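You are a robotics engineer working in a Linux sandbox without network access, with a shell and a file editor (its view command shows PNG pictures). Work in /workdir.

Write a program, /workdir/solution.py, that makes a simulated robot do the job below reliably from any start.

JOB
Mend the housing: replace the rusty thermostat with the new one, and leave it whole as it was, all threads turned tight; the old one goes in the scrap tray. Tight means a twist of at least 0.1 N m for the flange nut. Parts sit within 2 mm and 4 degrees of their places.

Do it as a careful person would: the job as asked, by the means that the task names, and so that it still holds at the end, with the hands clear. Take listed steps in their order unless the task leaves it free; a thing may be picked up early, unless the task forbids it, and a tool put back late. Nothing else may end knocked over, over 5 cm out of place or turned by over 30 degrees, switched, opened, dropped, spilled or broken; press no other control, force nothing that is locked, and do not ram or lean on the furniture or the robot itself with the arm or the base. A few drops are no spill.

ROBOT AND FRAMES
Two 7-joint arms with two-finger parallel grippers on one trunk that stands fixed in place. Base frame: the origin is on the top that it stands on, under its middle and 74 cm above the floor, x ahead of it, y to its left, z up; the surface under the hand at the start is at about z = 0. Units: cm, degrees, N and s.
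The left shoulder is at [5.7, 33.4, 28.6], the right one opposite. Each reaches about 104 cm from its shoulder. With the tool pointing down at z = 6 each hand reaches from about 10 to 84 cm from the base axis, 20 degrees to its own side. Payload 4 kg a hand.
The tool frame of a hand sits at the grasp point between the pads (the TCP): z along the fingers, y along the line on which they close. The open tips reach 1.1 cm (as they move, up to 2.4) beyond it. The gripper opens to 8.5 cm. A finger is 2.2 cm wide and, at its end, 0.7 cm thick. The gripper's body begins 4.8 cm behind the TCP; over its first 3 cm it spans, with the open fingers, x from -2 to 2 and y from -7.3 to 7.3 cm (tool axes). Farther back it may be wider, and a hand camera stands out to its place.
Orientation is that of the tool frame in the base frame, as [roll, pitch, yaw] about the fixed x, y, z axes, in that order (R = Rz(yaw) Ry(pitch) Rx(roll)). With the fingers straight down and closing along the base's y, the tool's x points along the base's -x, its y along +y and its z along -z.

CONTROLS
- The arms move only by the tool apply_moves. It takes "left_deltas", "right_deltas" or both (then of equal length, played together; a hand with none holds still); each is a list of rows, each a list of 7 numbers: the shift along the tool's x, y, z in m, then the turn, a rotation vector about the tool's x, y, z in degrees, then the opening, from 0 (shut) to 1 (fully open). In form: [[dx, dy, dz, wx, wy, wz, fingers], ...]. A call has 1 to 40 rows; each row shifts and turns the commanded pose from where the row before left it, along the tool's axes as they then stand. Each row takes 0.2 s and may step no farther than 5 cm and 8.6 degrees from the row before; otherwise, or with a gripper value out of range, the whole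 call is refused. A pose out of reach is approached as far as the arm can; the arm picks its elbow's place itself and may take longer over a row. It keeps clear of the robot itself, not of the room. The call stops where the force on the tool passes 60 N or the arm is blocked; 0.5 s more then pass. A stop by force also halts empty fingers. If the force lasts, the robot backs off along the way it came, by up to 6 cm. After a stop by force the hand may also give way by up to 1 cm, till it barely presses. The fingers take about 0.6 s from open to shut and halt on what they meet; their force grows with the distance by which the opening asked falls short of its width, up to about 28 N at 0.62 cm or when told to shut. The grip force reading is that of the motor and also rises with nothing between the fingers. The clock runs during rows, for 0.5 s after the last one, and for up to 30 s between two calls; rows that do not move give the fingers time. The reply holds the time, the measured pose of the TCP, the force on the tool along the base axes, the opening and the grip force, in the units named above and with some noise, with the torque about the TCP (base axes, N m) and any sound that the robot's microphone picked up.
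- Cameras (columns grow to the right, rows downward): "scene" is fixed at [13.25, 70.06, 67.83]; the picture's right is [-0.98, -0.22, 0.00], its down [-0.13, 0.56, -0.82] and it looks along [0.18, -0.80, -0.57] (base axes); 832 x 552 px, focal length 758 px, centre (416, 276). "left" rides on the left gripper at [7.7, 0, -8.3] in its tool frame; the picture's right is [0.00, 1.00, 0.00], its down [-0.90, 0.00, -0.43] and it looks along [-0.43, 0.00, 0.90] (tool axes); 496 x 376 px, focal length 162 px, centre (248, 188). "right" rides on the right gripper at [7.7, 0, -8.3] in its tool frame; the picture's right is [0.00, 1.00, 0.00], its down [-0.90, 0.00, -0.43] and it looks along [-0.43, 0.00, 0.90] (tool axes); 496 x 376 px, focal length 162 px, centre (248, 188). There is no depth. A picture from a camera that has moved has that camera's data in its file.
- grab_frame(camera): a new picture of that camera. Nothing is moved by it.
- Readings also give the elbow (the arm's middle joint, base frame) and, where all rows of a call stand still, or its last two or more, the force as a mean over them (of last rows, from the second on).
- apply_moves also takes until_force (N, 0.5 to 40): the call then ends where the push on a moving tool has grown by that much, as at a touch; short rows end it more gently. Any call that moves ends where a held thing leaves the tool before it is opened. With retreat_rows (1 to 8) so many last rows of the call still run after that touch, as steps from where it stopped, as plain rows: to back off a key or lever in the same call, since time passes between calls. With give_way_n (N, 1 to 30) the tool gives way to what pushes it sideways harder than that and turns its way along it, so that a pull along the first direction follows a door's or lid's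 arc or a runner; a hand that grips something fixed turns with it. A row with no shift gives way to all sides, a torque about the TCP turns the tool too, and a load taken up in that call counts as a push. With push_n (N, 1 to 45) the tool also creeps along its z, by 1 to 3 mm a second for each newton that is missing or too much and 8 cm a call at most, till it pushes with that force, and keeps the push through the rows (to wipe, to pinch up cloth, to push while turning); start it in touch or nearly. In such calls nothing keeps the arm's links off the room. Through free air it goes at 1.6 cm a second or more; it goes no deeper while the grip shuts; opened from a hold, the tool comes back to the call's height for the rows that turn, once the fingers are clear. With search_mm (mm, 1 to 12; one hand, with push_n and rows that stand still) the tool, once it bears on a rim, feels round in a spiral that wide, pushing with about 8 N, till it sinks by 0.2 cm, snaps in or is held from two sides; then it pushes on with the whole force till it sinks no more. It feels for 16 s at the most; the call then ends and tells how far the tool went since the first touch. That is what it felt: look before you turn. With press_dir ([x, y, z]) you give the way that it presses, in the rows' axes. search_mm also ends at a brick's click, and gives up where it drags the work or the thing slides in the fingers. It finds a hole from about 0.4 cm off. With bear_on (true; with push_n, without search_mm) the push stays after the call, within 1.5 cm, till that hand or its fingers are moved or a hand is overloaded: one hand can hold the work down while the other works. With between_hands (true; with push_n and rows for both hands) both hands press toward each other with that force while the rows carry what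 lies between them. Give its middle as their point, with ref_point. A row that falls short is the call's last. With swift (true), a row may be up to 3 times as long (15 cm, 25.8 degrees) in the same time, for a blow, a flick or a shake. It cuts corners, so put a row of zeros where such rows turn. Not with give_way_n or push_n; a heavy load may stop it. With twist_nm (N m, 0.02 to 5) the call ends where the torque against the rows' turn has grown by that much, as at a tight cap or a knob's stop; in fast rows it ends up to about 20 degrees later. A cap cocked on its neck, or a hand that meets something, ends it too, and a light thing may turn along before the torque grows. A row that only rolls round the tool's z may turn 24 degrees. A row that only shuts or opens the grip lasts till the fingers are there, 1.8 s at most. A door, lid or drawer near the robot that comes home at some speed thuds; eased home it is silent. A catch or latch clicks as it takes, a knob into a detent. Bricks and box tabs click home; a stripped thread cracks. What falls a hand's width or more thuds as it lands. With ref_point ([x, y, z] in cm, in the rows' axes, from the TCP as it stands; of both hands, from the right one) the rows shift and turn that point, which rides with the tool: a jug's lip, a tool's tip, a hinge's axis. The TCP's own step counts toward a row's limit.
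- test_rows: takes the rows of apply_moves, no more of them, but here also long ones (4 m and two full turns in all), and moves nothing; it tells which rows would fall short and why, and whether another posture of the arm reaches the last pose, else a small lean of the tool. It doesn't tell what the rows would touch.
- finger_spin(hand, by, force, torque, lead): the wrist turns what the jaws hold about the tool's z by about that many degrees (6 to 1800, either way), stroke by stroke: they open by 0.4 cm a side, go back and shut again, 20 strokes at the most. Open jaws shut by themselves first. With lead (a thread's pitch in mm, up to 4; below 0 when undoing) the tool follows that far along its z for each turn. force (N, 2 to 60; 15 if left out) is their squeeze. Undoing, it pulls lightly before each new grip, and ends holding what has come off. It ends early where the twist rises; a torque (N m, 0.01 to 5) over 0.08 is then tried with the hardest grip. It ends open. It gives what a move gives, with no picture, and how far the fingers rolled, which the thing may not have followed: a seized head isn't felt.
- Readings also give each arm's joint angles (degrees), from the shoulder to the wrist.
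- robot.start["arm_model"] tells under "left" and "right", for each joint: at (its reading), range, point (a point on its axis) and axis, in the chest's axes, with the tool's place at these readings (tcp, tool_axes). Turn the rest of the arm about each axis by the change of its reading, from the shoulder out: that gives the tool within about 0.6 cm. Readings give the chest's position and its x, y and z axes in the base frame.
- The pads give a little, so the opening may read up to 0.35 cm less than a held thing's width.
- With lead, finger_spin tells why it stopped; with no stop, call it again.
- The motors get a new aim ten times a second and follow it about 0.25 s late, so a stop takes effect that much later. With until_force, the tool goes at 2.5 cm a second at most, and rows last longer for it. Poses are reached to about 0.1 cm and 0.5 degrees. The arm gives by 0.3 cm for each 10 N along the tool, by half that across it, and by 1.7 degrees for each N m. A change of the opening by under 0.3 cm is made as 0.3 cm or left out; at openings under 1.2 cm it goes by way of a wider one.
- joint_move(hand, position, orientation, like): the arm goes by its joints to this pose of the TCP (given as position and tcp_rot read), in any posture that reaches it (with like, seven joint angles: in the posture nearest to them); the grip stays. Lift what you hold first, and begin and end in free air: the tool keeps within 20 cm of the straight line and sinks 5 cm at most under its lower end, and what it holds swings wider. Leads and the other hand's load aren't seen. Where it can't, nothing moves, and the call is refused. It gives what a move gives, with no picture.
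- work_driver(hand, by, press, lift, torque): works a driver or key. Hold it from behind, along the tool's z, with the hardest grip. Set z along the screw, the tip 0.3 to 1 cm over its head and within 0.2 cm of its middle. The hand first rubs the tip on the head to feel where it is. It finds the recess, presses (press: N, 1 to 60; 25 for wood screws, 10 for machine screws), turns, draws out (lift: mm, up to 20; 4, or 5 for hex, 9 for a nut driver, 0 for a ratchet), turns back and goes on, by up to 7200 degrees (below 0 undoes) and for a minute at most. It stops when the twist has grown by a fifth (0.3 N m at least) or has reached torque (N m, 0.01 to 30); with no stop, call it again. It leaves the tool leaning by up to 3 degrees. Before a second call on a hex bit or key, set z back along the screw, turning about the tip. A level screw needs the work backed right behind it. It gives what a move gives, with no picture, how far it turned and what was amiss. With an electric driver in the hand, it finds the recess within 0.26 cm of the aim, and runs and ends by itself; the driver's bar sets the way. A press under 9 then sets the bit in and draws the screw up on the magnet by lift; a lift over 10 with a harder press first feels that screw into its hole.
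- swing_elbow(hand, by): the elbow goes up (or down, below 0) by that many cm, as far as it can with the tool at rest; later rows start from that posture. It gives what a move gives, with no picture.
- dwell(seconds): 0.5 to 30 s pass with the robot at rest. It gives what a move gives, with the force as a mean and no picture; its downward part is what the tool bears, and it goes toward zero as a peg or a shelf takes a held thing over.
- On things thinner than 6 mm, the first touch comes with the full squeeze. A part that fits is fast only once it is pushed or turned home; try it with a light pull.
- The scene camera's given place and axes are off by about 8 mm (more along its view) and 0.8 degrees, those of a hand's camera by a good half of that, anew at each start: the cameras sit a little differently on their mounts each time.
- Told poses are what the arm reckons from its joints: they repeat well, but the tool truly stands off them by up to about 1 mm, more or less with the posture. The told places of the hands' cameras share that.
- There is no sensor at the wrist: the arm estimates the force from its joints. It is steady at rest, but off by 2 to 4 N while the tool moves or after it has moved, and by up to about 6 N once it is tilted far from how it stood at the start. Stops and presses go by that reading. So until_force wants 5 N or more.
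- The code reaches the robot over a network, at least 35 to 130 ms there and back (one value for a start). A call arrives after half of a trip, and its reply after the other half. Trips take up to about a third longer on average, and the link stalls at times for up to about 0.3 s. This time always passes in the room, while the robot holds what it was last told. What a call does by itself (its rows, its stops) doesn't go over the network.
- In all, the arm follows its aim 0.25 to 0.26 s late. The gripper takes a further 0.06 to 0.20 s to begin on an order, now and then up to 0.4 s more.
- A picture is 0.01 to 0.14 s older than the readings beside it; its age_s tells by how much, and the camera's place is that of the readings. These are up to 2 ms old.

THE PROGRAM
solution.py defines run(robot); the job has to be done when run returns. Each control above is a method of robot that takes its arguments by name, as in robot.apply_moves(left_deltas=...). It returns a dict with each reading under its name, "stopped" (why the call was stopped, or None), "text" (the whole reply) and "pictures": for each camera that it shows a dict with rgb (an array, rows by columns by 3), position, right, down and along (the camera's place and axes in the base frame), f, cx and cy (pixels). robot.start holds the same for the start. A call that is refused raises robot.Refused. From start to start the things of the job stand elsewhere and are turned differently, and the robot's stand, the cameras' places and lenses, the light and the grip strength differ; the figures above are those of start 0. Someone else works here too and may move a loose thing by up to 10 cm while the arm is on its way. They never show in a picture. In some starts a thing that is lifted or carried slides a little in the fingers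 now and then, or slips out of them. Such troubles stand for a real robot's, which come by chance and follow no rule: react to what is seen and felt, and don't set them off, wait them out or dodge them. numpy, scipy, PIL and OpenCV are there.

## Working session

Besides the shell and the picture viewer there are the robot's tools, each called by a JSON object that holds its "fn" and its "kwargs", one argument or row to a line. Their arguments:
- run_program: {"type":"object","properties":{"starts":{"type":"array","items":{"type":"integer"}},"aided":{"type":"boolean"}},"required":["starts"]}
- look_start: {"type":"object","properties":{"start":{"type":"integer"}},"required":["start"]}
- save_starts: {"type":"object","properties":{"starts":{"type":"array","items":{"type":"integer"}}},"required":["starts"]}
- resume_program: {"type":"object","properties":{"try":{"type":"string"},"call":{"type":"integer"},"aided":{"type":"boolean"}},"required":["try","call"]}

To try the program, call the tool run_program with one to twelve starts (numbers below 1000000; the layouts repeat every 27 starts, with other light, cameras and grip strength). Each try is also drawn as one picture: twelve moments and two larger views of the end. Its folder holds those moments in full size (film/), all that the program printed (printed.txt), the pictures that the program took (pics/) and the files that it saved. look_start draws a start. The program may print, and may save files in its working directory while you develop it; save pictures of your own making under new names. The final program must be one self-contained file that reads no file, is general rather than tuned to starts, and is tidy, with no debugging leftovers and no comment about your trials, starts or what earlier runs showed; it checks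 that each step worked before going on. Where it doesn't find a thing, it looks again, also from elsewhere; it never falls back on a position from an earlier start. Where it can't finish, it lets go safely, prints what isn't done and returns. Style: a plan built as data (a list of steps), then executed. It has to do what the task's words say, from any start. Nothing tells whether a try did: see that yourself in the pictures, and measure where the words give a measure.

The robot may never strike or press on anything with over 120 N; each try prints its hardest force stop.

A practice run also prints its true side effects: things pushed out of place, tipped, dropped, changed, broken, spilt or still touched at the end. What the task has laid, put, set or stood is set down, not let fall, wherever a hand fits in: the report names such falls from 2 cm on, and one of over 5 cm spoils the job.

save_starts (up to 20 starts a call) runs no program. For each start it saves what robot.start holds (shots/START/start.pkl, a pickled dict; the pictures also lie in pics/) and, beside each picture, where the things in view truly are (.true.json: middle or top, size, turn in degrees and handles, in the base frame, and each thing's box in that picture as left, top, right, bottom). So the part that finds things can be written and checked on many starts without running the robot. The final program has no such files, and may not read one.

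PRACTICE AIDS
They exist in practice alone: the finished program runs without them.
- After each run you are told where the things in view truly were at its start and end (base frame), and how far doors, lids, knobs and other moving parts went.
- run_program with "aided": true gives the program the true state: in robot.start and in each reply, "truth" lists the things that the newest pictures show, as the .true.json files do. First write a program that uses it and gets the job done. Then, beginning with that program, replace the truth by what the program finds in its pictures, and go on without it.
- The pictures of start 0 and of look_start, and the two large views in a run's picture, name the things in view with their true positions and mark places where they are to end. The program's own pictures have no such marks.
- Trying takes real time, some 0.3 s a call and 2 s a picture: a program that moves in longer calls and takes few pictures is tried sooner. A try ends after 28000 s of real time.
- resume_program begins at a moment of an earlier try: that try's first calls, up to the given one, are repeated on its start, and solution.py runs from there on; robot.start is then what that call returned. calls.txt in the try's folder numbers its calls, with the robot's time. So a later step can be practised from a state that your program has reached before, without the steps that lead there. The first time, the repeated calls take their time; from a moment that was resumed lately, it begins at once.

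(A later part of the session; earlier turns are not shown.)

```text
r go [17.27 29.08 24.  ] p [17.28 29.08 23.92] yaw -162.0 tilt 0.1 F [ 0.3  0.2 -0.2] Tz -0.24 w 0.0 28.8 j3,7 [-39.4 -74.9] t 121.9 
{'name': 'new thermostat', 'centre': [15.6, 33.8, 2.4], 'size': [5.4, 5.4, 4.6], 'yaw': 16.0, 'tilt': 66, 'foot_top_z': [-1.1, 5.9]}

start 13: the program ran to its end; ended at 124 s after 88 calls; force stops 0; side effects: none; picture: runs/014_start13/film.png
truly, at the start (base frame, cm): new thermostat middle [11.6, 13.3, 2.3], turned -141.0 degrees; water outlet middle [34.8, 6.0, 11.5], turned -90.0 degrees; flange nut middle [36.0, 10.8, 10.5], turned -90.0 degrees; flange nut middle [36.0, 1.2, 10.5], turned -90.0 degrees; scrap tray top [21.3, -10.7, 0.4], turned -103.0 degrees; scrap tray middle [21.3, -10.7, 1.5], turned -103.0 degrees
truly, at the end (base frame, cm): new thermostat middle [11.6, 13.3, 2.3], turned -141.0 degrees; water outlet middle [34.8, 6.0, 11.5], turned -90.0 degrees; flange nut middle [36.0, 10.8, 10.5], turned -90.0 degrees; flange nut middle [36.0, 1.2, 10.5], turned -90.0 degrees; scrap tray top [21.3, -10.7, 0.4], turned -103.0 degrees; scrap tray middle [21.3, -10.7, 1.5], turned -103.0 degrees
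   IN [-0.05  0.07  3.37] dyaw 0 tilt 1 [11.6, 13.3, 5.3] [2.9, 7.6]
r go [11.6  13.3   7.75] p [11.62 13.29  7.65] yaw -141.1 tilt 0.1 F [-1.1 -2.   0.1] Tz 0.11 w 1.19 41.2 j3,7 [ -7.1 -49.6] t 101.2 
   IN [-0.07  0.06  3.35] dyaw 0 tilt 1 [11.6, 13.2, 4.3] [1.9, 6.6]
r go [11.6  13.3  23.75] p [11.59 13.3  23.7 ] yaw -141.1 tilt 0.1 F [ 1.1 -0.7 -1. ] Tz 0.01 w 1.19 42.1 j3,7 [ -9.  -47.7] t 103.2 
   IN [-0.06  0.09  3.4 ] dyaw 0 tilt 1 [11.6, 13.2, 20.3] [18.0, 22.7]
r go [36.  6. 24.] p [36.11  6.07 23.99] yaw -141.1 tilt 0.2 F [1.1 0.  0.2] Tz 0.03 w 1.19 42.0 j3,7 [ -3.3 -14.5] t 105.5 
   IN [-0.05  0.06  3.39] dyaw 0 tilt 0 [36.1, 6.0, 20.6] [18.3, 22.9]
r go [11.6  13.3  23.75] p [11.55 13.42 23.7 ] yaw -141.1 tilt 0.1 F [ 1.  -1.7 -0.6] Tz -0.05 w 1.19 42.3 j3,7 [ -8.5 -47.5] t 108.1 
   IN [-0.11  0.07  3.4 ] dyaw 0 tilt 1 [11.5, 13.3, 20.3] [18.0, 22.6]
r go [11.6  13.3   8.75] p [11.66 13.39  8.69] yaw -141.1 tilt 0.1 F [ 1.3 -0.6 -0.4] Tz 0.05 w 1.19 42.5 j3,7 [ -7.3 -49.5] t 109.6 
   IN [-0.1   0.04  3.39] dyaw 0 tilt 1 [11.6, 13.3, 5.3] [3.0, 7.6]
r go [11.6  13.3   7.75] p [11.6  13.32  7.68] yaw -141.1 tilt 0.1 F [ 0.5 -1.2 -0.4] Tz -0.01 w 1.19 42.2 j3,7 [ -7.2 -49.7] t 110.5 
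   IN [-0.08  0.1   3.38] dyaw 0 tilt 1 [11.6, 13.2, 4.3] [2.0, 6.6]
r go [11.6  13.3  23.75] p [11.56 13.36 23.79] yaw -141.1 tilt 0.1 F [ 0.7  0.4 -1.5] Tz -0.03 w 1.19 42.3 j3,7 [ -9.1 -47.8] t 112.4 
   IN [-0.08  0.01  3.39] dyaw 0 tilt 0 [11.5, 13.3, 20.4] [18.1, 22.7]
r go [36.  6. 24.] p [36.02  6.02 24.  ] yaw -141.1 tilt 0.1 F [-0.3 -1.5 -0.4] Tz -0.01 w 1.19 41.9 j3,7 [ -3.4 -14.7] t 115.0 
   IN [-0.09  0.09  3.4 ] dyaw 0 tilt 1 [36.0, 5.9, 20.6] [18.3, 22.9]
r go [11.6  13.3  23.75] p [11.57 13.38 23.67] yaw -141.1 tilt 0.0 F [-0.2 -1.6 -0.8] Tz 0.01 w 1.19 41.4 j3,7 [ -8.6 -47.6] t 117.3 
   IN [-0.03  0.08  3.37] dyaw 0 tilt 1 [11.6, 13.3, 20.3] [17.9, 22.6]
r go [11.6  13.3   8.75] p [11.6  13.26  8.7 ] yaw -141.1 tilt 0.1 F [0.5 0.  0.2] Tz -0.05 w 1.19 41.4 j3,7 [ -7.4 -49.6] t 119.1 
   IN [-0.04  0.05  3.4 ] dyaw 0 tilt 1 [11.6, 13.2, 5.3] [3.0, 7.6]
r go [11.6  13.3   5.75] p [11.61 13.39  5.72] yaw -141.1 tilt 0.1 F [ 0.1 -1.7  0.4] Tz -0.04 w 1.19 42.1 j3,7 [ -6.9 -50. ] t 120.9 
r go [11.6  13.3   5.75] p [11.61 13.38  5.73] yaw -141.1 tilt 0.1 F [ 0.2 -1.7  0.9] Tz 0.0 w 3.01 0.2 j3,7 [ -6.9 -50. ] t 122.1 
r go [11.6  13.3  20.75] p [11.61 13.28 20.78] yaw -141.1 tilt 0.1 F [ 0.5  0.5 -1. ] Tz 0.01 w 3.01 0.0 j3,7 [ -9. -48.] t 123.6

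start 16: the program crashed; ended at 84 s after 57 calls; force stops 0; side effects: none; picture: runs/014_start16/film.png
truly, at the start (base frame, cm): new thermostat middle [39.9, 27.7, 2.3], turned -159.0 degrees; water outlet middle [34.8, 16.0, 11.5], turned -90.0 degrees; flange nut middle [36.0, 20.8, 10.5], turned -90.0 degrees; flange nut middle [36.0, 11.2, 10.5], turned -90.0 degrees; scrap tray top [39.4, -6.7, 0.4], turned -90.0 degrees; scrap tray middle [39.4, -6.7, 1.5], turned -90.0 degrees; leaflet middle [60.4, 27.3, 13.3], turned -83.0 degrees
truly, at the end (base frame, cm): new thermostat middle [39.9, 27.7, 2.3], turned -159.0 degrees; water outlet middle [34.8, 16.0, 11.5], turned -90.0 degrees; flange nut middle [36.0, 20.8, 10.5], turned -90.0 degrees; flange nut middle [36.0, 11.2, 10.5], turned -90.0 degrees; scrap tray top [39.4, -6.7, 0.4], turned -90.0 degrees
 j3,7 [-96.4  -2.7] t 45.9 
l go [30. 52. 34.] p [30.04 51.95 34.08] yaw 180.0 tilt 0.2 F [ 2.   0.4 -0.6] Tz -0.17 w 8.51 0.1 j3,7 [-39.8  38.2] t 49.2 
l go [30. 52. 34.] p [29.98 51.99 34.  ] yaw -179.9 tilt 0.1 F [0.6 2.7 1.4] Tz -0.17 w 8.51 0.0 j3,7 [-39.7  38.3] t 50.7 
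r go [36. 16. 30.] p [35.96 15.96 30.06] yaw 179.9 tilt 0.0 F [ 0.6 -0.5  0.5] Tz -0.01 w 8.51 0.1 j3,7 [ -6.7 -60.9] t 55.6 
r go [36. 16. 20.] p [35.94 16.03 20.14] yaw 180.0 tilt 0.0 F [ 0.9 -0.2 -0.5] Tz 0.03 w 8.51 0.1 j3,7 [ -6.5 -61.5] t 57.6 
r go [36. 16. 20.] p [35.95 16.05 20.12] yaw 125.0 tilt 0.3 F [1.1 1.2 0.8] Tz -0.01 w 8.51 0.1 j3,7 [   6.8 -110.2] t 59.6 
r go [36. 16. 20.] p [35.92 16.05 20.09] yaw -139.7 tilt 0.2 F [0.2 0.3 0.5] Tz -0.06 w 8.51 0.0 j3,7 [-15.3 -25.4] t 62.6 
r go [36. 16. 20.] p [35.96 16.08 20.11] yaw -89.9 tilt 0.0 F [0.  0.9 0.5] Tz 0.09 w 8.51 0.1 j3,7 [-26.7  19.3] t 64.7 
r go [36. 16. 20.] p [35.96 16.05 20.13] yaw -44.9 tilt 0.2 F [ 0.9  0.2 -0.4] Tz -0.04 w 8.51 0.1 j3,7 [-36.7  59.5] t 66.5 
r go [36. 20. 21.] p [35.86 19.63 20.92] yaw -87.1 tilt 20.4 F [ 2.  -1.  -0.1] Tz -0.21 w 8.51 0.1 j3,7 [11.1 32.8] t 69.8 
r go [36. 12. 21.] p [36.19 11.66 20.77] yaw -87.3 tilt 19.6 F [-0.6  1.8  1.1] Tz 0.07 w 8.51 0.0 j3,7 [ 1.3 56.8] t 72.0 
r go [32. 16. 21.] p [32.03 15.5  20.84] yaw -177.5 tilt 18.4 F [ 1.6 -1.1 -0.4] Tz 0.17 w 8.51 0.0 j3,7 [ 42.5 -54.5] t 75.0 
r go [36.  7. 20.] p [36.49  6.64 19.59] yaw -177.3 tilt 1.8 F [0.2 0.2 2. ] Tz 0.22 w 8.51 0.0 j3,7 [ 34.6 -31.4] t 76.3 
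r go [36. 25. 20.] p [35.63 24.69 20.05] yaw -177.4 tilt 1.2 F [ 0.3 -0.4  1.1] Tz 0.13 w 8.51 0.1 j3,7 [ 30.5 -48.8] t 77.9 
r go [36. 16. 32.] p [36.03 15.36 31.78] yaw -177.3 tilt 1.6 F [ 1.1  0.9 -0.1] Tz 0.04 w 8.51 0.0 j3,7 [ 33.7 -42.9] t 79.3 
r go [ 30. -52.  34.] p [ 33.17 -52.9   31.91] yaw -177.3 tilt 1.7 F [ 0.   1.4 -0.2] Tz 0.12 w 8.51 0.1 j3,7 [96.1 22.7] t 83.5 
Traceback (most recent call last):
  File "solution.py", line 80, in run
    try: main(robot)
         ~~~~^^^^^^^
  File "solution.py", line 104, in main
    B.go(park[B])
    ~~~~^^^^^^^^^
  File "solution.py", line 54, in go
    elif np.linalg.norm(s.p-p)>0.8: raise RuntimeError('short')
                                    ^^^^^^^^^^^^^^^^^^^^^^^^^^^
RuntimeError: short

start 18: the program ran to its end; ended at 135 s after 102 calls; force stops 0; side effects: none; picture: runs/014_start18/film.png
truly, at the start (base frame, cm): new thermostat middle [28.4, 41.7, 2.3], turned -122.0 degrees; water outlet middle [29.8, 16.0, 11.5], turned -90.0 degrees; flange nut middle [31.0, 20.8, 10.5], turned -90.0 degrees; flange nut middle [31.0, 11.2, 10.5], turned -90.0 degrees; scrap tray top [11.4, 18.7, 0.4], turned 81.0 degrees; leaflet middle [53.9, 28.7, 13.3], turned -106.0 degrees
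truly, at the end (base frame, cm): new thermostat middle [27.6, 42.0, 2.3], turned -123.0 degrees; water outlet middle [29.8, 16.0, 11.5], turned -90.0 degrees; flange nut middle [31.0, 20.8, 10.5], turned -90.0 degrees; flange nut middle [31.0, 11.2, 10.5], turned -90.0 degrees; scrap tray top [11.4, 18.7, 0.4], turned 81.0 degrees; leaflet middle [53.9, 28.7, 13.3], turned -106.0 degrees; scrap tray middle [11.4, 18.7, 1.5], turned 81.0 degrees
 thing left the tool; the commanded pose is now the measured one
   IN [ 0.08 -0.5   5.44] dyaw -2 tilt 0 [27.6, 42.0, 2.3] [0.0, 4.6]
l go [28.01 41.67 24.  ] p [28.08 41.71 10.3 ] yaw -121.1 tilt 0.2 F [-0.5  0.4 -0.7] Tz 0.03 w 0.0 32.3 j3,7 [-27.1 -55.3] t 112.1 stopped in row 1 (left hand): the held thing left the tool; the commanded pose is now the 
{'name': 'new thermostat', 'centre': [27.6, 42.0, 2.3], 'size': [5.4, 5.4, 4.6], 'yaw': -123.0, 'tilt': 0, 'foot_top_z': [0.0, 4.6]}
l go [27.6 42.  22. ] p [27.56 41.99 21.98] yaw -123.0 tilt 0.2 F [ 0.2 -1.  -0.5] Tz -0.01 w 2.99 0.0 j3,7 [-30.3 -31.3] t 113.5 
l go [27.6 42.  11.3] p [27.63 42.   11.32] yaw -123.0 tilt 0.3 F [ 1.1 -1.   0. ] Tz -0.12 w 2.99 0.1 j3,7 [-28.2 -49.4] t 114.9 
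l go [27.6  42.    5.75] p [27.57 41.98  5.75] yaw -123.0 tilt 0.4 F [ 0.6  0.1 -0.9] Tz 0.06 w 2.99 0.0 j3,7 [-15.7 -61.4] t 116.0 
l go [27.6  42.    5.75] p [27.55 41.98  5.75] yaw -123.0 tilt 0.3 F [ 0.4  0.  -1.3] Tz 0.06 w 1.19 40.1 j3,7 [-15.4 -61.6] t 117.6 
   IN [0.05 0.05 3.45] dyaw 0 tilt 0 [27.6, 42.0, 2.3] [0.0, 4.6]
l go [27.6  42.    7.75] p [27.54 41.93  7.69] yaw -123.0 tilt 0.3 F [-0.1  0.6 -1.2] Tz -0.09 w 1.19 40.3 j3,7 [-23.1 -60. ] t 119.3 
   IN [0.1  0.03 3.49] dyaw 0 tilt 0 [27.6, 42.0, 4.2] [1.9, 6.6]
l go [27.6  42.   23.75] p [27.55 41.95 23.75] yaw -123.0 tilt 0.3 F [-0.9 -0.5 -1. ] Tz 0.0 w 1.19 39.5 j3,7 [-31.3 -29.6] t 121.2 
   IN [0.08 0.03 3.45] dyaw 0 tilt 0 [27.6, 42.0, 20.3] [18.0, 22.6]
l go [31. 16. 24.] p [30.99 15.97 23.98] yaw -122.9 tilt 0.0 F [-0.3 -0.4 -1.7] Tz 0.05 w 1.19 40.0 j3,7 [ -65.8 -105.1] t 124.5 
   IN [ 0.03 -0.01  3.48] dyaw -0 tilt 0 [31.0, 16.0, 20.5] [18.2, 22.8]
l go [27.6  42.   23.75] p [27.61 41.92 23.73] yaw -123.0 tilt 0.0 F [-1.7  1.1 -1.3] Tz 0.23 w 1.19 40.5 j3,7 [-30.2 -29.4] t 127.7 
   IN [ 0.06 -0.05  3.43] dyaw 0 tilt 0 [27.6, 42.0, 20.3] [18.0, 22.6]
l go [27.6  42.    8.75] p [27.59 41.88  8.79] yaw -123.0 tilt 0.0 F [-0.6  1.  -0.3] Tz 0.03 w 1.19 39.9 j3,7 [-24.  -55.3] t 130.1 
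   IN [ 0.02 -0.    3.49] dyaw 0 tilt 0 [27.6, 41.9, 5.3] [3.0, 7.7]
l go [27.6  42.    5.75] p [27.6  41.93  5.82] yaw -122.9 tilt 0.1 F [-0.3  0.4 -2. ] Tz 0.15 w 1.19 39.8 j3,7 [-15.6 -61.1] t 132.2 
l go [27.6  42.    5.75] p [27.59 41.93  5.8 ] yaw -122.9 tilt 0.0 F [-1.   0.5 -1.3] Tz 0.14 w 2.99 0.1 j3,7 [-15.4 -61.2] t 133.4 
l go [27.6  42.   20.75] p [27.56 41.92 20.76] yaw -122.9 tilt 0.2 F [ 1.7 -0.1 -1.8] Tz -0.04 w 2.99 0.0 j3,7 [-31. -32.] t 134.9

start 21: the program crashed; ended at 76 s after 51 calls; force stops 0; side effects: none; picture: runs/014_start21/film.png
truly, at the start (base frame, cm): new thermostat middle [33.9, 37.2, 2.3], turned 30.0 degrees; water outlet middle [34.8, 16.0, 11.5], turned -90.0 degrees; flange nut middle [36.0, 20.8, 10.5], turned -90.0 degrees; flange nut middle [36.0, 11.2, 10.5], turned -90.0 degrees; scrap tray top [27.4, -0.8, 0.4], turned -101.0 degrees; leaflet middle [63.4, 7.3, 13.3], turned -87.0 degrees; scrap tray middle [27.4, -0.8, 1.5], turned -101.0 degrees
truly, at the end (base frame, cm): new thermostat middle [33.9, 37.2, 2.3], turned 30.0 degrees; water outlet middle [34.8, 16.0, 11.5], turned -90.0 degrees; flange nut middle [36.0, 20.8, 10.5], turned -90.0 degrees; flange nut middle [36.0, 11.2, 10.5], turned -90.0 degrees; scrap tray top [27.4, -0.8, 0.4], turned -101.0 degrees; scrap tray middle [27.4, -0.8, 1.5], turned -101.0 degrees; leaflet middle [63.4, 7.3, 13.3], turned -87.0 degrees
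 tilt 0.3 F [ 0.9 -1.3  2.7] Tz 0.08 w 8.53 0.1 j3,7 [-104.1   18.8] t 42.5 
l go [36.  7. 20.] p [35.99  6.95 19.94] yaw 179.9 tilt 0.4 F [ 1.4 -0.9  1.7] Tz -0.01 w 8.53 0.0 j3,7 [-109.5   -2.7] t 44.1 
l go [36. 16. 32.] p [35.98 16.04 32.04] yaw 179.9 tilt 0.3 F [ 1.5 -0.4  1. ] Tz 0.09 w 8.53 0.0 j3,7 [-96.9  -2.9] t 45.6 
l go [30. 52. 34.] p [30.09 51.9  33.99] yaw -180.0 tilt 0.1 F [ 1.4 -1.7  1. ] Tz -0.06 w 8.53 0.1 j3,7 [-39.4  38. ] t 48.9 
l go [30. 52. 34.] p [29.95 52.01 33.97] yaw -180.0 tilt 0.1 F [ 1.2 -1.8  1.3] Tz -0.02 w 8.53 0.1 j3,7 [-39.2  38.4] t 50.5 
r go [36. 16. 30.] p [35.92 16.03 30.09] yaw -179.8 tilt 0.1 F [-0.7  1.4  0.6] Tz -0.05 w 8.53 0.1 j3,7 [ -8.7 -61.4] t 55.4 
r go [36. 16. 20.] p [35.97 16.04 20.02] yaw -179.8 tilt 0.1 F [-0.5 -0.2  0.1] Tz 0.01 w 8.53 0.0 j3,7 [ -8.3 -62.1] t 57.4 
r go [36. 16. 20.] p [35.92 16.07 20.13] yaw 124.7 tilt 0.2 F [-2.5  0.1  0.4] Tz -0.01 w 8.53 0.1 j3,7 [   5.2 -111.4] t 59.4 
r go [36. 16. 20.] p [36.   16.04 20.04] yaw -140.1 tilt 0.1 F [-1.2  0.   0.1] Tz 0.06 w 8.53 0.0 j3,7 [-16.8 -26.4] t 62.5 
r go [36. 16. 20.] p [35.95 16.03 20.06] yaw -89.9 tilt 0.2 F [-2.  -0.5 -0.3] Tz 0.02 w 8.53 0.0 j3,7 [-28.2  18.4] t 64.5 
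r go [36. 16. 20.] p [35.97 16.04 20.07] yaw -44.9 tilt 0.2 F [-0.7 -0.3 -0.5] Tz 0.01 w 8.53 0.1 j3,7 [-39.6  58.2] t 66.3 
r go [36. 20. 21.] p [35.88 19.73 21.  ] yaw -86.4 tilt 20.2 F [-0.4 -0.6 -0.6] Tz 0.17 w 8.53 0.1 j3,7 [-12.   30.3] t 69.0 
r go [36. 12. 21.] p [36.43 11.76 20.81] yaw -86.5 tilt 19.9 F [-0.8 -1.3  1.2] Tz -0.07 w 8.53 0.2 j3,7 [-32.8  37.3] t 71.2 
r go [32. 16. 21.] p [32.19 15.49 20.93] yaw -176.7 tilt 18.4 F [ 0.2 -1.7 -1.4] Tz 0.01 w 8.53 0.0 j3,7 [  9.8 -72.7] t 74.2 
r go [36.  7. 20.] p [36.69  6.8  19.6 ] yaw -176.5 tilt 1.9 F [-2.6 -0.3  0.6] Tz -0.01 w 8.53 0.1 j3,7 [  1.8 -46.5] t 75.6 
Traceback (most recent call last):
  File "solution.py", line 80, in run
    try: main(robot)
         ~~~~^^^^^^^
  File "solution.py", line 99, in main
    A.go(h+[dx,dy*s,z],down(yaw*s,tilt)); A.pic('cal')
    ~~~~^^^^^^^^^^^^^^^^^^^^^^^^^^^^^^^^
  File "solution.py", line 54, in go
    elif np.linalg.norm(s.p-p)>0.8: raise RuntimeError('short')
                                    ^^^^^^^^^^^^^^^^^^^^^^^^^^^
RuntimeError: short

start 26: the program ran to its end; ended at 129 s after 88 calls; force stops 0; side effects: none; picture: runs/014_start26/film.png
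truly, at the start (base frame, cm): new thermostat middle [22.4, 0.8, 2.3], turned 98.0 degrees; water outlet middle [34.8, 6.0, 11.5], turned -90.0 degrees; flange nut middle [36.0, 10.8, 10.5], turned -90.0 degrees; flange nut middle [36.0, 1.2, 10.5], turned -90.0 degrees; scrap tray top [41.3, -15.9, 0.4], turned -93.0 degrees; leaflet middle [53.1, 17.3, 13.3], turned -84.0 degrees; scrap tray middle [41.3, -15.9, 1.5], turned -93.0 degrees
truly, at the end (base frame, cm): new thermostat middle [22.3, 0.8, 2.3], turned 98.0 degrees; water outlet middle [34.8, 6.0, 11.5], turned -90.0 degrees; flange nut middle [36.0, 10.8, 10.5], turned -90.0 degrees; flange nut middle [36.0, 1.2, 10.5], turned -90.0 degrees; scrap tray top [41.3, -15.9, 0.4], turned -93.0 degrees; scrap tray middle [41.3, -15.9, 1.5], turned -93.0 degrees; leaflet middle [53.1, 17.3, 13.3], turned -84.0 degrees
 j3,7 [-36.3 -12. ] t 108.5 
   IN [-0.09  0.07  3.49] dyaw -0 tilt 1 [22.3, 0.8, 5.3] [3.0, 7.6]
l go [22.4   0.8   7.75] p [22.41  0.77  7.78] yaw 98.2 tilt 0.1 F [-0.1 -1.2  1. ] Tz 0.06 w 1.21 33.5 j3,7 [-35.1 -13.1] t 109.5 
   IN [-0.12 -0.01  3.48] dyaw -0 tilt 1 [22.4, 0.9, 4.3] [2.0, 6.6]
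l go [22.4   0.8  23.75] p [22.41  0.74 23.88] yaw 98.2 tilt 0.1 F [ 0.5 -0.9 -1.8] Tz 0.05 w 1.21 34.3 j3,7 [-49.1   2.7] t 111.5 
   IN [-0.06  0.01  3.48] dyaw -0 tilt 1 [22.4, 0.8, 20.4] [18.0, 22.7]
l go [36.  6. 24.] p [36.02  5.88 24.07] yaw 98.2 tilt 0.1 F [ 0.  -1.   0.5] Tz 0.09 w 1.21 33.8 j3,7 [-46.2  21.8] t 113.1 
   IN [-0.12 -0.    3.47] dyaw -0 tilt 1 [36.0, 6.0, 20.6] [18.2, 22.9]
l go [22.4   0.8  23.75] p [22.4   0.71 23.89] yaw 98.2 tilt 0.2 F [ 1.2 -0.2  0.1] Tz 0.1 w 1.21 34.1 j3,7 [-49.    2.6] t 114.8 
   IN [-0.09 -0.    3.49] dyaw -0 tilt 1 [22.4, 0.8, 20.4] [18.1, 22.7]
l go [22.4   0.8   8.75] p [22.4   0.7   8.76] yaw 98.2 tilt 0.1 F [ 0.1  0.2 -0.1] Tz 0.04 w 1.21 34.3 j3,7 [-37.7 -13.3] t 116.4 
   IN [-0.09 -0.01  3.46] dyaw -0 tilt 1 [22.4, 0.8, 5.3] [2.9, 7.6]
l go [22.4   0.8   7.75] p [22.44  0.74  7.83] yaw 98.1 tilt 0.1 F [0.6 0.3 1.3] Tz -0.04 w 1.21 33.3 j3,7 [-36.4 -14.3] t 117.3 
   IN [-0.06  0.04  3.53] dyaw -0 tilt 1 [22.4, 0.8, 4.3] [2.0, 6.7]
l go [22.4   0.8  23.75] p [22.37  0.69 23.91] yaw 98.1 tilt 0.0 F [ 0.1  0.1 -0.7] Tz 0.08 w 1.21 33.6 j3,7 [-49.4   2.5] t 119.3 
   IN [-0.12  0.05  3.51] dyaw -0 tilt 1 [22.3, 0.8, 20.4] [18.1, 22.8]
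l go [36.  6. 24.] p [36.04  5.95 24.13] yaw 98.2 tilt 0.1 F [-0.3 -0.8 -0.4] Tz 0.01 w 1.21 33.9 j3,7 [-46.5  21.7] t 121.1 
   IN [-0.06  0.04  3.53] dyaw -0 tilt 1 [36.0, 6.0, 20.6] [18.3, 23.0]
l go [22.4   0.8  23.75] p [22.37  0.77 23.82] yaw 98.1 tilt 0.1 F [1.5 0.1 0.2] Tz 0.05 w 1.21 34.0 j3,7 [-49.3   2.5] t 122.7 
   IN [-0.04  0.07  3.42] dyaw -0 tilt 1 [22.3, 0.8, 20.4] [18.0, 22.7]
l go [22.4   0.8   8.75] p [22.38  0.7   8.88] yaw 98.1 tilt 0.1 F [-0.3 -0.4 -0.3] Tz 0.02 w 1.21 33.7 j3,7 [-36.7 -12.1] t 124.3 
   IN [-0.11  0.07  3.48] dyaw -0 tilt 1 [22.3, 0.8, 5.4] [3.1, 7.7]
l go [22.4   0.8   5.75] p [22.39  0.77  5.82] yaw 98.2 tilt 0.1 F [ 1.1 -1.1  0.9] Tz 0.14 w 1.21 33.7 j3,7 [-33.6 -16.7] t 126.3 
l go [22.4   0.8   5.75] p [22.39  0.77  5.83] yaw 98.2 tilt 0.1 F [ 1.  -1.   1.5] Tz 0.15 w 2.99 0.0 j3,7 [-33.6 -16.6] t 127.3 
l go [22.4   0.8  20.75] p [22.4   0.71 20.93] yaw 98.2 tilt 0.1 F [ 0.4 -0.2  0.1] Tz 0.08 w 2.99 0.0 j3,7 [-48.   0.] t 128.8
```

```bash
cd /workdir; ls -d runs/* | tail -12
```

```text
runs/014_start1
runs/014_start10
runs/014_start13
runs/014_start16
runs/014_start18
runs/014_start2
runs/014_start21
runs/014_start26
runs/014_start3
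runs/014_start6
runs/014_start7
runs/014_start9
```

```bash
cd /workdir && ls && ls dev runs && cat dev/lib1.py && cat dev/e10.py && cat tab.py
```

```text
dev
pics
runs
shots
solution.py
start0
tab.py
dev:
e1.py
e10.py
e2.py
e3.py
e4.py
e5.py
e6.py
e7.py
e8.py
e9.py
lib0.py
lib1.py
m_scene_0.png
m_scene_1.png
m_scene_2.png
mont.py
s1.png
s2.png
sheet.py

runs:
002_start1
004_start0
005_start0
006_start0
007_start0
008_start0
009_start0
010_start0
011_start0
012_start0
013_start0
014_start1
014_start10
014_start13
014_start16
014_start18
014_start2
014_start21
014_start26
014_start3
014_start6
014_start7
014_start9
import numpy as np, cv2, pickle, os, time
from scipy.spatial.transform import Rotation as Rot

def rpy(r): return Rot.from_euler('xyz', r, degrees=True).as_matrix()
def rotv(v): return Rot.from_rotvec(v, degrees=True).as_matrix()
def wrap(a,period=360.0): return (a+period/2)%period-period/2
def down(yaw=0.0, tilt=0.0):
    return rotv([0,0,yaw]) @ np.diag([-1.,1,-1]) @ rotv([0,-tilt,0])
def yaw_of(R): return np.degrees(np.arctan2(-R[0,1],R[1,1]))
def tr(rep,*names):
    for t in rep.get('truth') or []:
        if 'centre' in t and any(n in t['name'] for n in names): print('   T',t['name'],t['centre'],t['yaw'],t['tilt'],t['size'],t['foot_top_z'])
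def short(rep,side):
    other='right' if side=='left' else 'left'
    return ' | '.join(l for l in rep['text'].split('\n') if not l.startswith((other,'chest')) and 'elbow' not in l).replace(side+'_','')
SHOTS=[]
class Arm:
    def __init__(s, robot, side):
        s.r=robot; s.side=side; s.sg=1 if side=='left' else -1; s.take(robot.start); s.sync(); s.grip=1.0 if robot.start[side+'_grasp_force']<5 else 0.0
        if s.grip: s.grip=min(1,s.w/8.5)
        s.base=np.array([6,33.*s.sg])
    def take(s, rep):
        s.rep=rep
        s.p=np.array(rep[s.side+'_position'],float); s.R=rpy(rep[s.side+'_tcp_rot']); s.q=np.array(rep[s.side+'_joint angles'])
        s.f=np.array(rep[s.side+'_force']); s.w=rep[s.side+'_gripper_width']; s.t=np.array(rep[s.side+'_wrist_torque'])
    def sync(s): s.cp=s.p.copy(); s.cR=s.R.copy()
    def bearing(s,p): return np.degrees(np.arctan2(p[1]-s.base[1],p[0]-s.base[0]))
    def log(s,tag):
        print(s.side[0],tag,'p',s.p,'yaw %.1f'%yaw_of(s.R),'tilt %.1f'%np.degrees(np.arccos(min(1,-s.R[2,2]))),'F',s.f,'Tz',s.t[2],'w',s.w,s.rep[s.side+'_grasp_force'],'j3,7',s.q[[2,6]],'t',s.rep['clock'],(s.rep['stopped'] or '')[:90])
    def send(s,rows,**kw):
        rows=[[float(x) for x in r] for r in rows]
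        for i in range(0,len(rows),40):
            rep=s.r.apply_moves(**{s.side+'_deltas':rows[i:i+40]},**kw); s.take(rep)
            if rep['stopped']: break
        return rep
    def go(s,p=None,R=None,step=4.0,turn=8.0,grip=None,still=0,dyaw=None,**kw):
        p=s.cp if p is None else np.array(p,float); R=s.cR if R is None else R
        if grip is not None: s.grip=grip
        if dyaw is None:
            dyaw=wrap(yaw_of(R)-yaw_of(s.cR))
            if abs(dyaw)>20:
                j7=s.q[6]+s.sg*(wrap(s.bearing(p)-s.bearing(s.p))-dyaw)
                dyaw+=s.sg*(j7-wrap(j7))
        lean=Rot.from_matrix((rotv([0,0,dyaw])@s.cR).T@R).as_rotvec(degrees=True)
        n=int(max(1,np.ceil(np.linalg.norm(p-s.cp)/step),np.ceil((abs(dyaw)+np.linalg.norm(lean))/turn)))
        rows=[];Rc=s.cR
        for i in range(1,n+1):
            Rn=rotv([0,0,dyaw*i/n])@s.cR@rotv(lean*i/n)
            rows.append([*(Rc.T@(p-s.cp)/n/100),*Rot.from_matrix(Rc.T@Rn).as_rotvec(degrees=True),s.grip]); Rc=Rn
        rep=s.send(rows+[[0,0,0,0,0,0,s.grip]]*still,**kw)
        s.cp=p.copy(); s.cR=R.copy()
        s.log('go %s'%np.round(p,2))
        if rep['stopped']: s.sync()
        elif np.linalg.norm(s.p-p)>0.8: raise RuntimeError('short')
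        return rep
    def fine(s,p=None,R=None,tol=0.04,**kw):
        p=s.cp.copy() if p is None else np.array(p,float); R=s.cR.copy() if R is None else R
        s.go(p,R,**kw)
        for i in range(3):
            e=p-s.p; E=R@s.R.T
            if np.abs(e).max()<tol and Rot.from_matrix(E).magnitude()<np.radians(0.3): break
            s.go(s.cp+e,E@s.cR)
        s.cp=p.copy(); s.cR=R.copy()
    def upright(s,p,yaw):
        d=s.bearing(p); R=down(yaw)
        like=[-d*s.sg,25,0,110,0,45,wrap(180+s.sg*(d-yaw))]
        rep=s.r.joint_move(hand=s.side,position=[float(x) for x in p],orientation=[float(x) for x in Rot.from_matrix(R).as_euler('xyz',degrees=True)],like=[float(x) for x in like])
        s.take(rep); s.cp=np.array(p,float); s.cR=R; s.log('JM')
    def spin(s,**kw):
        rep=s.r.finger_spin(hand=s.side,**kw); s.take(rep); s.sync(); s.grip=0 if s.w<1.6 else s.w/8.5; s.log('SPIN %s rolled %s strokes %s'%(kw,rep.get('fingers rolled'),rep.get('strokes'))); return rep
    def pic(s,tag='',cam=None):
        rep=s.r.grab_frame(camera=cam or s.side)
        SHOTS.append(dict(tag=tag,side=s.side,cam=cam or s.side,p=s.p.copy(),R=s.R.copy(),w=s.w,pic=rep['pictures'][cam or s.side],truth=rep.get('truth')))
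        return rep
    def stroke(s,by,opening=0.27,pitch=0.125):
        n=int(np.ceil(abs(by)/24)); dz=pitch*by/360/100
        rows=[[0,0,0,0,0,0,0]]+[[0,0,dz/n,0,0,by/n,0]]*n
        return rows
def run(robot):
    try: main(robot)
    finally: pickle.dump(SHOTS,open('shots.pkl','wb'))
def T(rep,name): return [t for t in rep['truth'] if t['name']==name and 'centre' in t]
def inhand(A,rep,name):
    t=T(rep,name)
    if not t: print('   unseen'); return
    t=t[0]; print('   IN',np.round(A.R.T@(np.array(t['centre'])-A.p),2),'dyaw %.0f'%wrap(t['yaw']-yaw_of(A.R),180),'tilt',t['tilt'],t['centre'],t['foot_top_z'])
def main(robot):
    L=Arm(robot,'left'); R=Arm(robot,'right')
    for c in ('left','right','scene'): SHOTS.append(dict(tag='start',side=c,cam=c,pic=robot.start['pictures'][c],truth=robot.start['truth']))
    h=np.mean([t['centre'] for t in T(robot.start,'flange nut')],0); h[2]=0
    park={L:[30,52,34],R:[30,-52,34]}
    R.go(R.p*[1,1,0]+[0,-3,36]); L.go(L.p*[1,1,0]+[0,3,36])
    R.upright([34,-25,34],180); L.upright([34,30,34],180)
    R.pic('over'); L.pic('over')
    for A,B in ((L,R),(R,L)):
        B.go(park[B],down(180))
        s=A.sg
        for dx,dy,z,yaw,tilt in [(0,0,30,180,0),(0,0,20,180,0),(0,0,20,235,0),(0,0,20,140,0),(0,0,20,90,0),(0,0,20,45,0),(0,-4,21,90,22),(0,4,21,90,-18),(-4,0,21,180,-18),(0,9,20,180,0),(0,-9,20,180,0)]:
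            A.go(h+[dx,dy*s,z],down(yaw*s,tilt)); A.pic('cal')
        A.go(h+[0,0,32],down(180))
        if A is L: A.go(park[A])
    t=T(R.pic('over'),'new thermostat')[0]; p=np.array(t['centre']); p[2]=0
    A,B=(L,R) if np.linalg.norm(p[:2]-L.base)>24 else (R,L)
    B.go(park[B])
    def pick():
        for k in range(3):
            t=T(A.pic('find'),'new thermostat')[0]; p=np.array(t['centre']); print(t)
            if t['tilt']>5: return False
            yaw=min([t['yaw'],t['yaw']+180],key=lambda y:abs(wrap(180+A.bearing(p)-y)))
            A.go([p[0],p[1],22],down(yaw),grip=0.35); A.go(p+[0,0,9]); t2=T(A.pic('new above'),'new thermostat')[0]
            if np.linalg.norm(t2['centre']-p)<0.3: break
            print('MOVED',p,t2['centre']); A.go([p[0],p[1],22])
        A.go(p+[0,0,3.45]); A.pic('new at'); A.go(grip=0,still=1); inhand(A,A.pic('new held'),'new thermostat'); return True
    A.go([A.cp[0],A.cp[1],32]); A.go([p[0]+4,p[1],32])
    pick(); home=A.cp.copy()
    k=0
    for rnd in range(3):
        for d in ([0,0,2],[0,0,14],None,[0,0,14],[0,0,3]):
            rep=A.go(h+[0,0,24] if d is None else home+d+[0,0,4*(d[2]>10)],step=3); inhand(A,rep,'new thermostat')
            if A.w<0.5: break
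        if A.w<0.5:
            print('SLIP',rep['text'][-300:]); rep=robot.dwell(seconds=1); inhand(A,A.pic('fallen'),'new thermostat'); A.pic('fallen','scene'); A.go([A.p[0],A.p[1],24])
            if not pick(): return
            home=A.cp.copy()
        else: A.pic('carried')
    A.go(home,step=0.5); A.go(grip=0.35); A.go(home+[0,0,15])
import json,pickle,glob
for s in range(27):
    d={}
    for c in ['scene','left','right']:
        for t in json.load(open(f'shots/{s}/pics/000_{c}.true.json'))['things']:
            if 'centre' in t:
                d.setdefault(t['name'],set()).add((tuple(t['centre']),t['yaw'],tuple(t['size'])))
    st=pickle.load(open(f'shots/{s}/start.pkl','rb'))
    print(s,'L',st['left_position'],'R',st['right_position'],'cam',st['pictures']['scene']['position'], [round(st['pictures'][c]['f']) for c in st['pictures']], st['arm_model']['left']['point'][0], st['arm_model']['right']['point'][0])
    for k,v in d.items(): print('    ',k,sorted(v))
```

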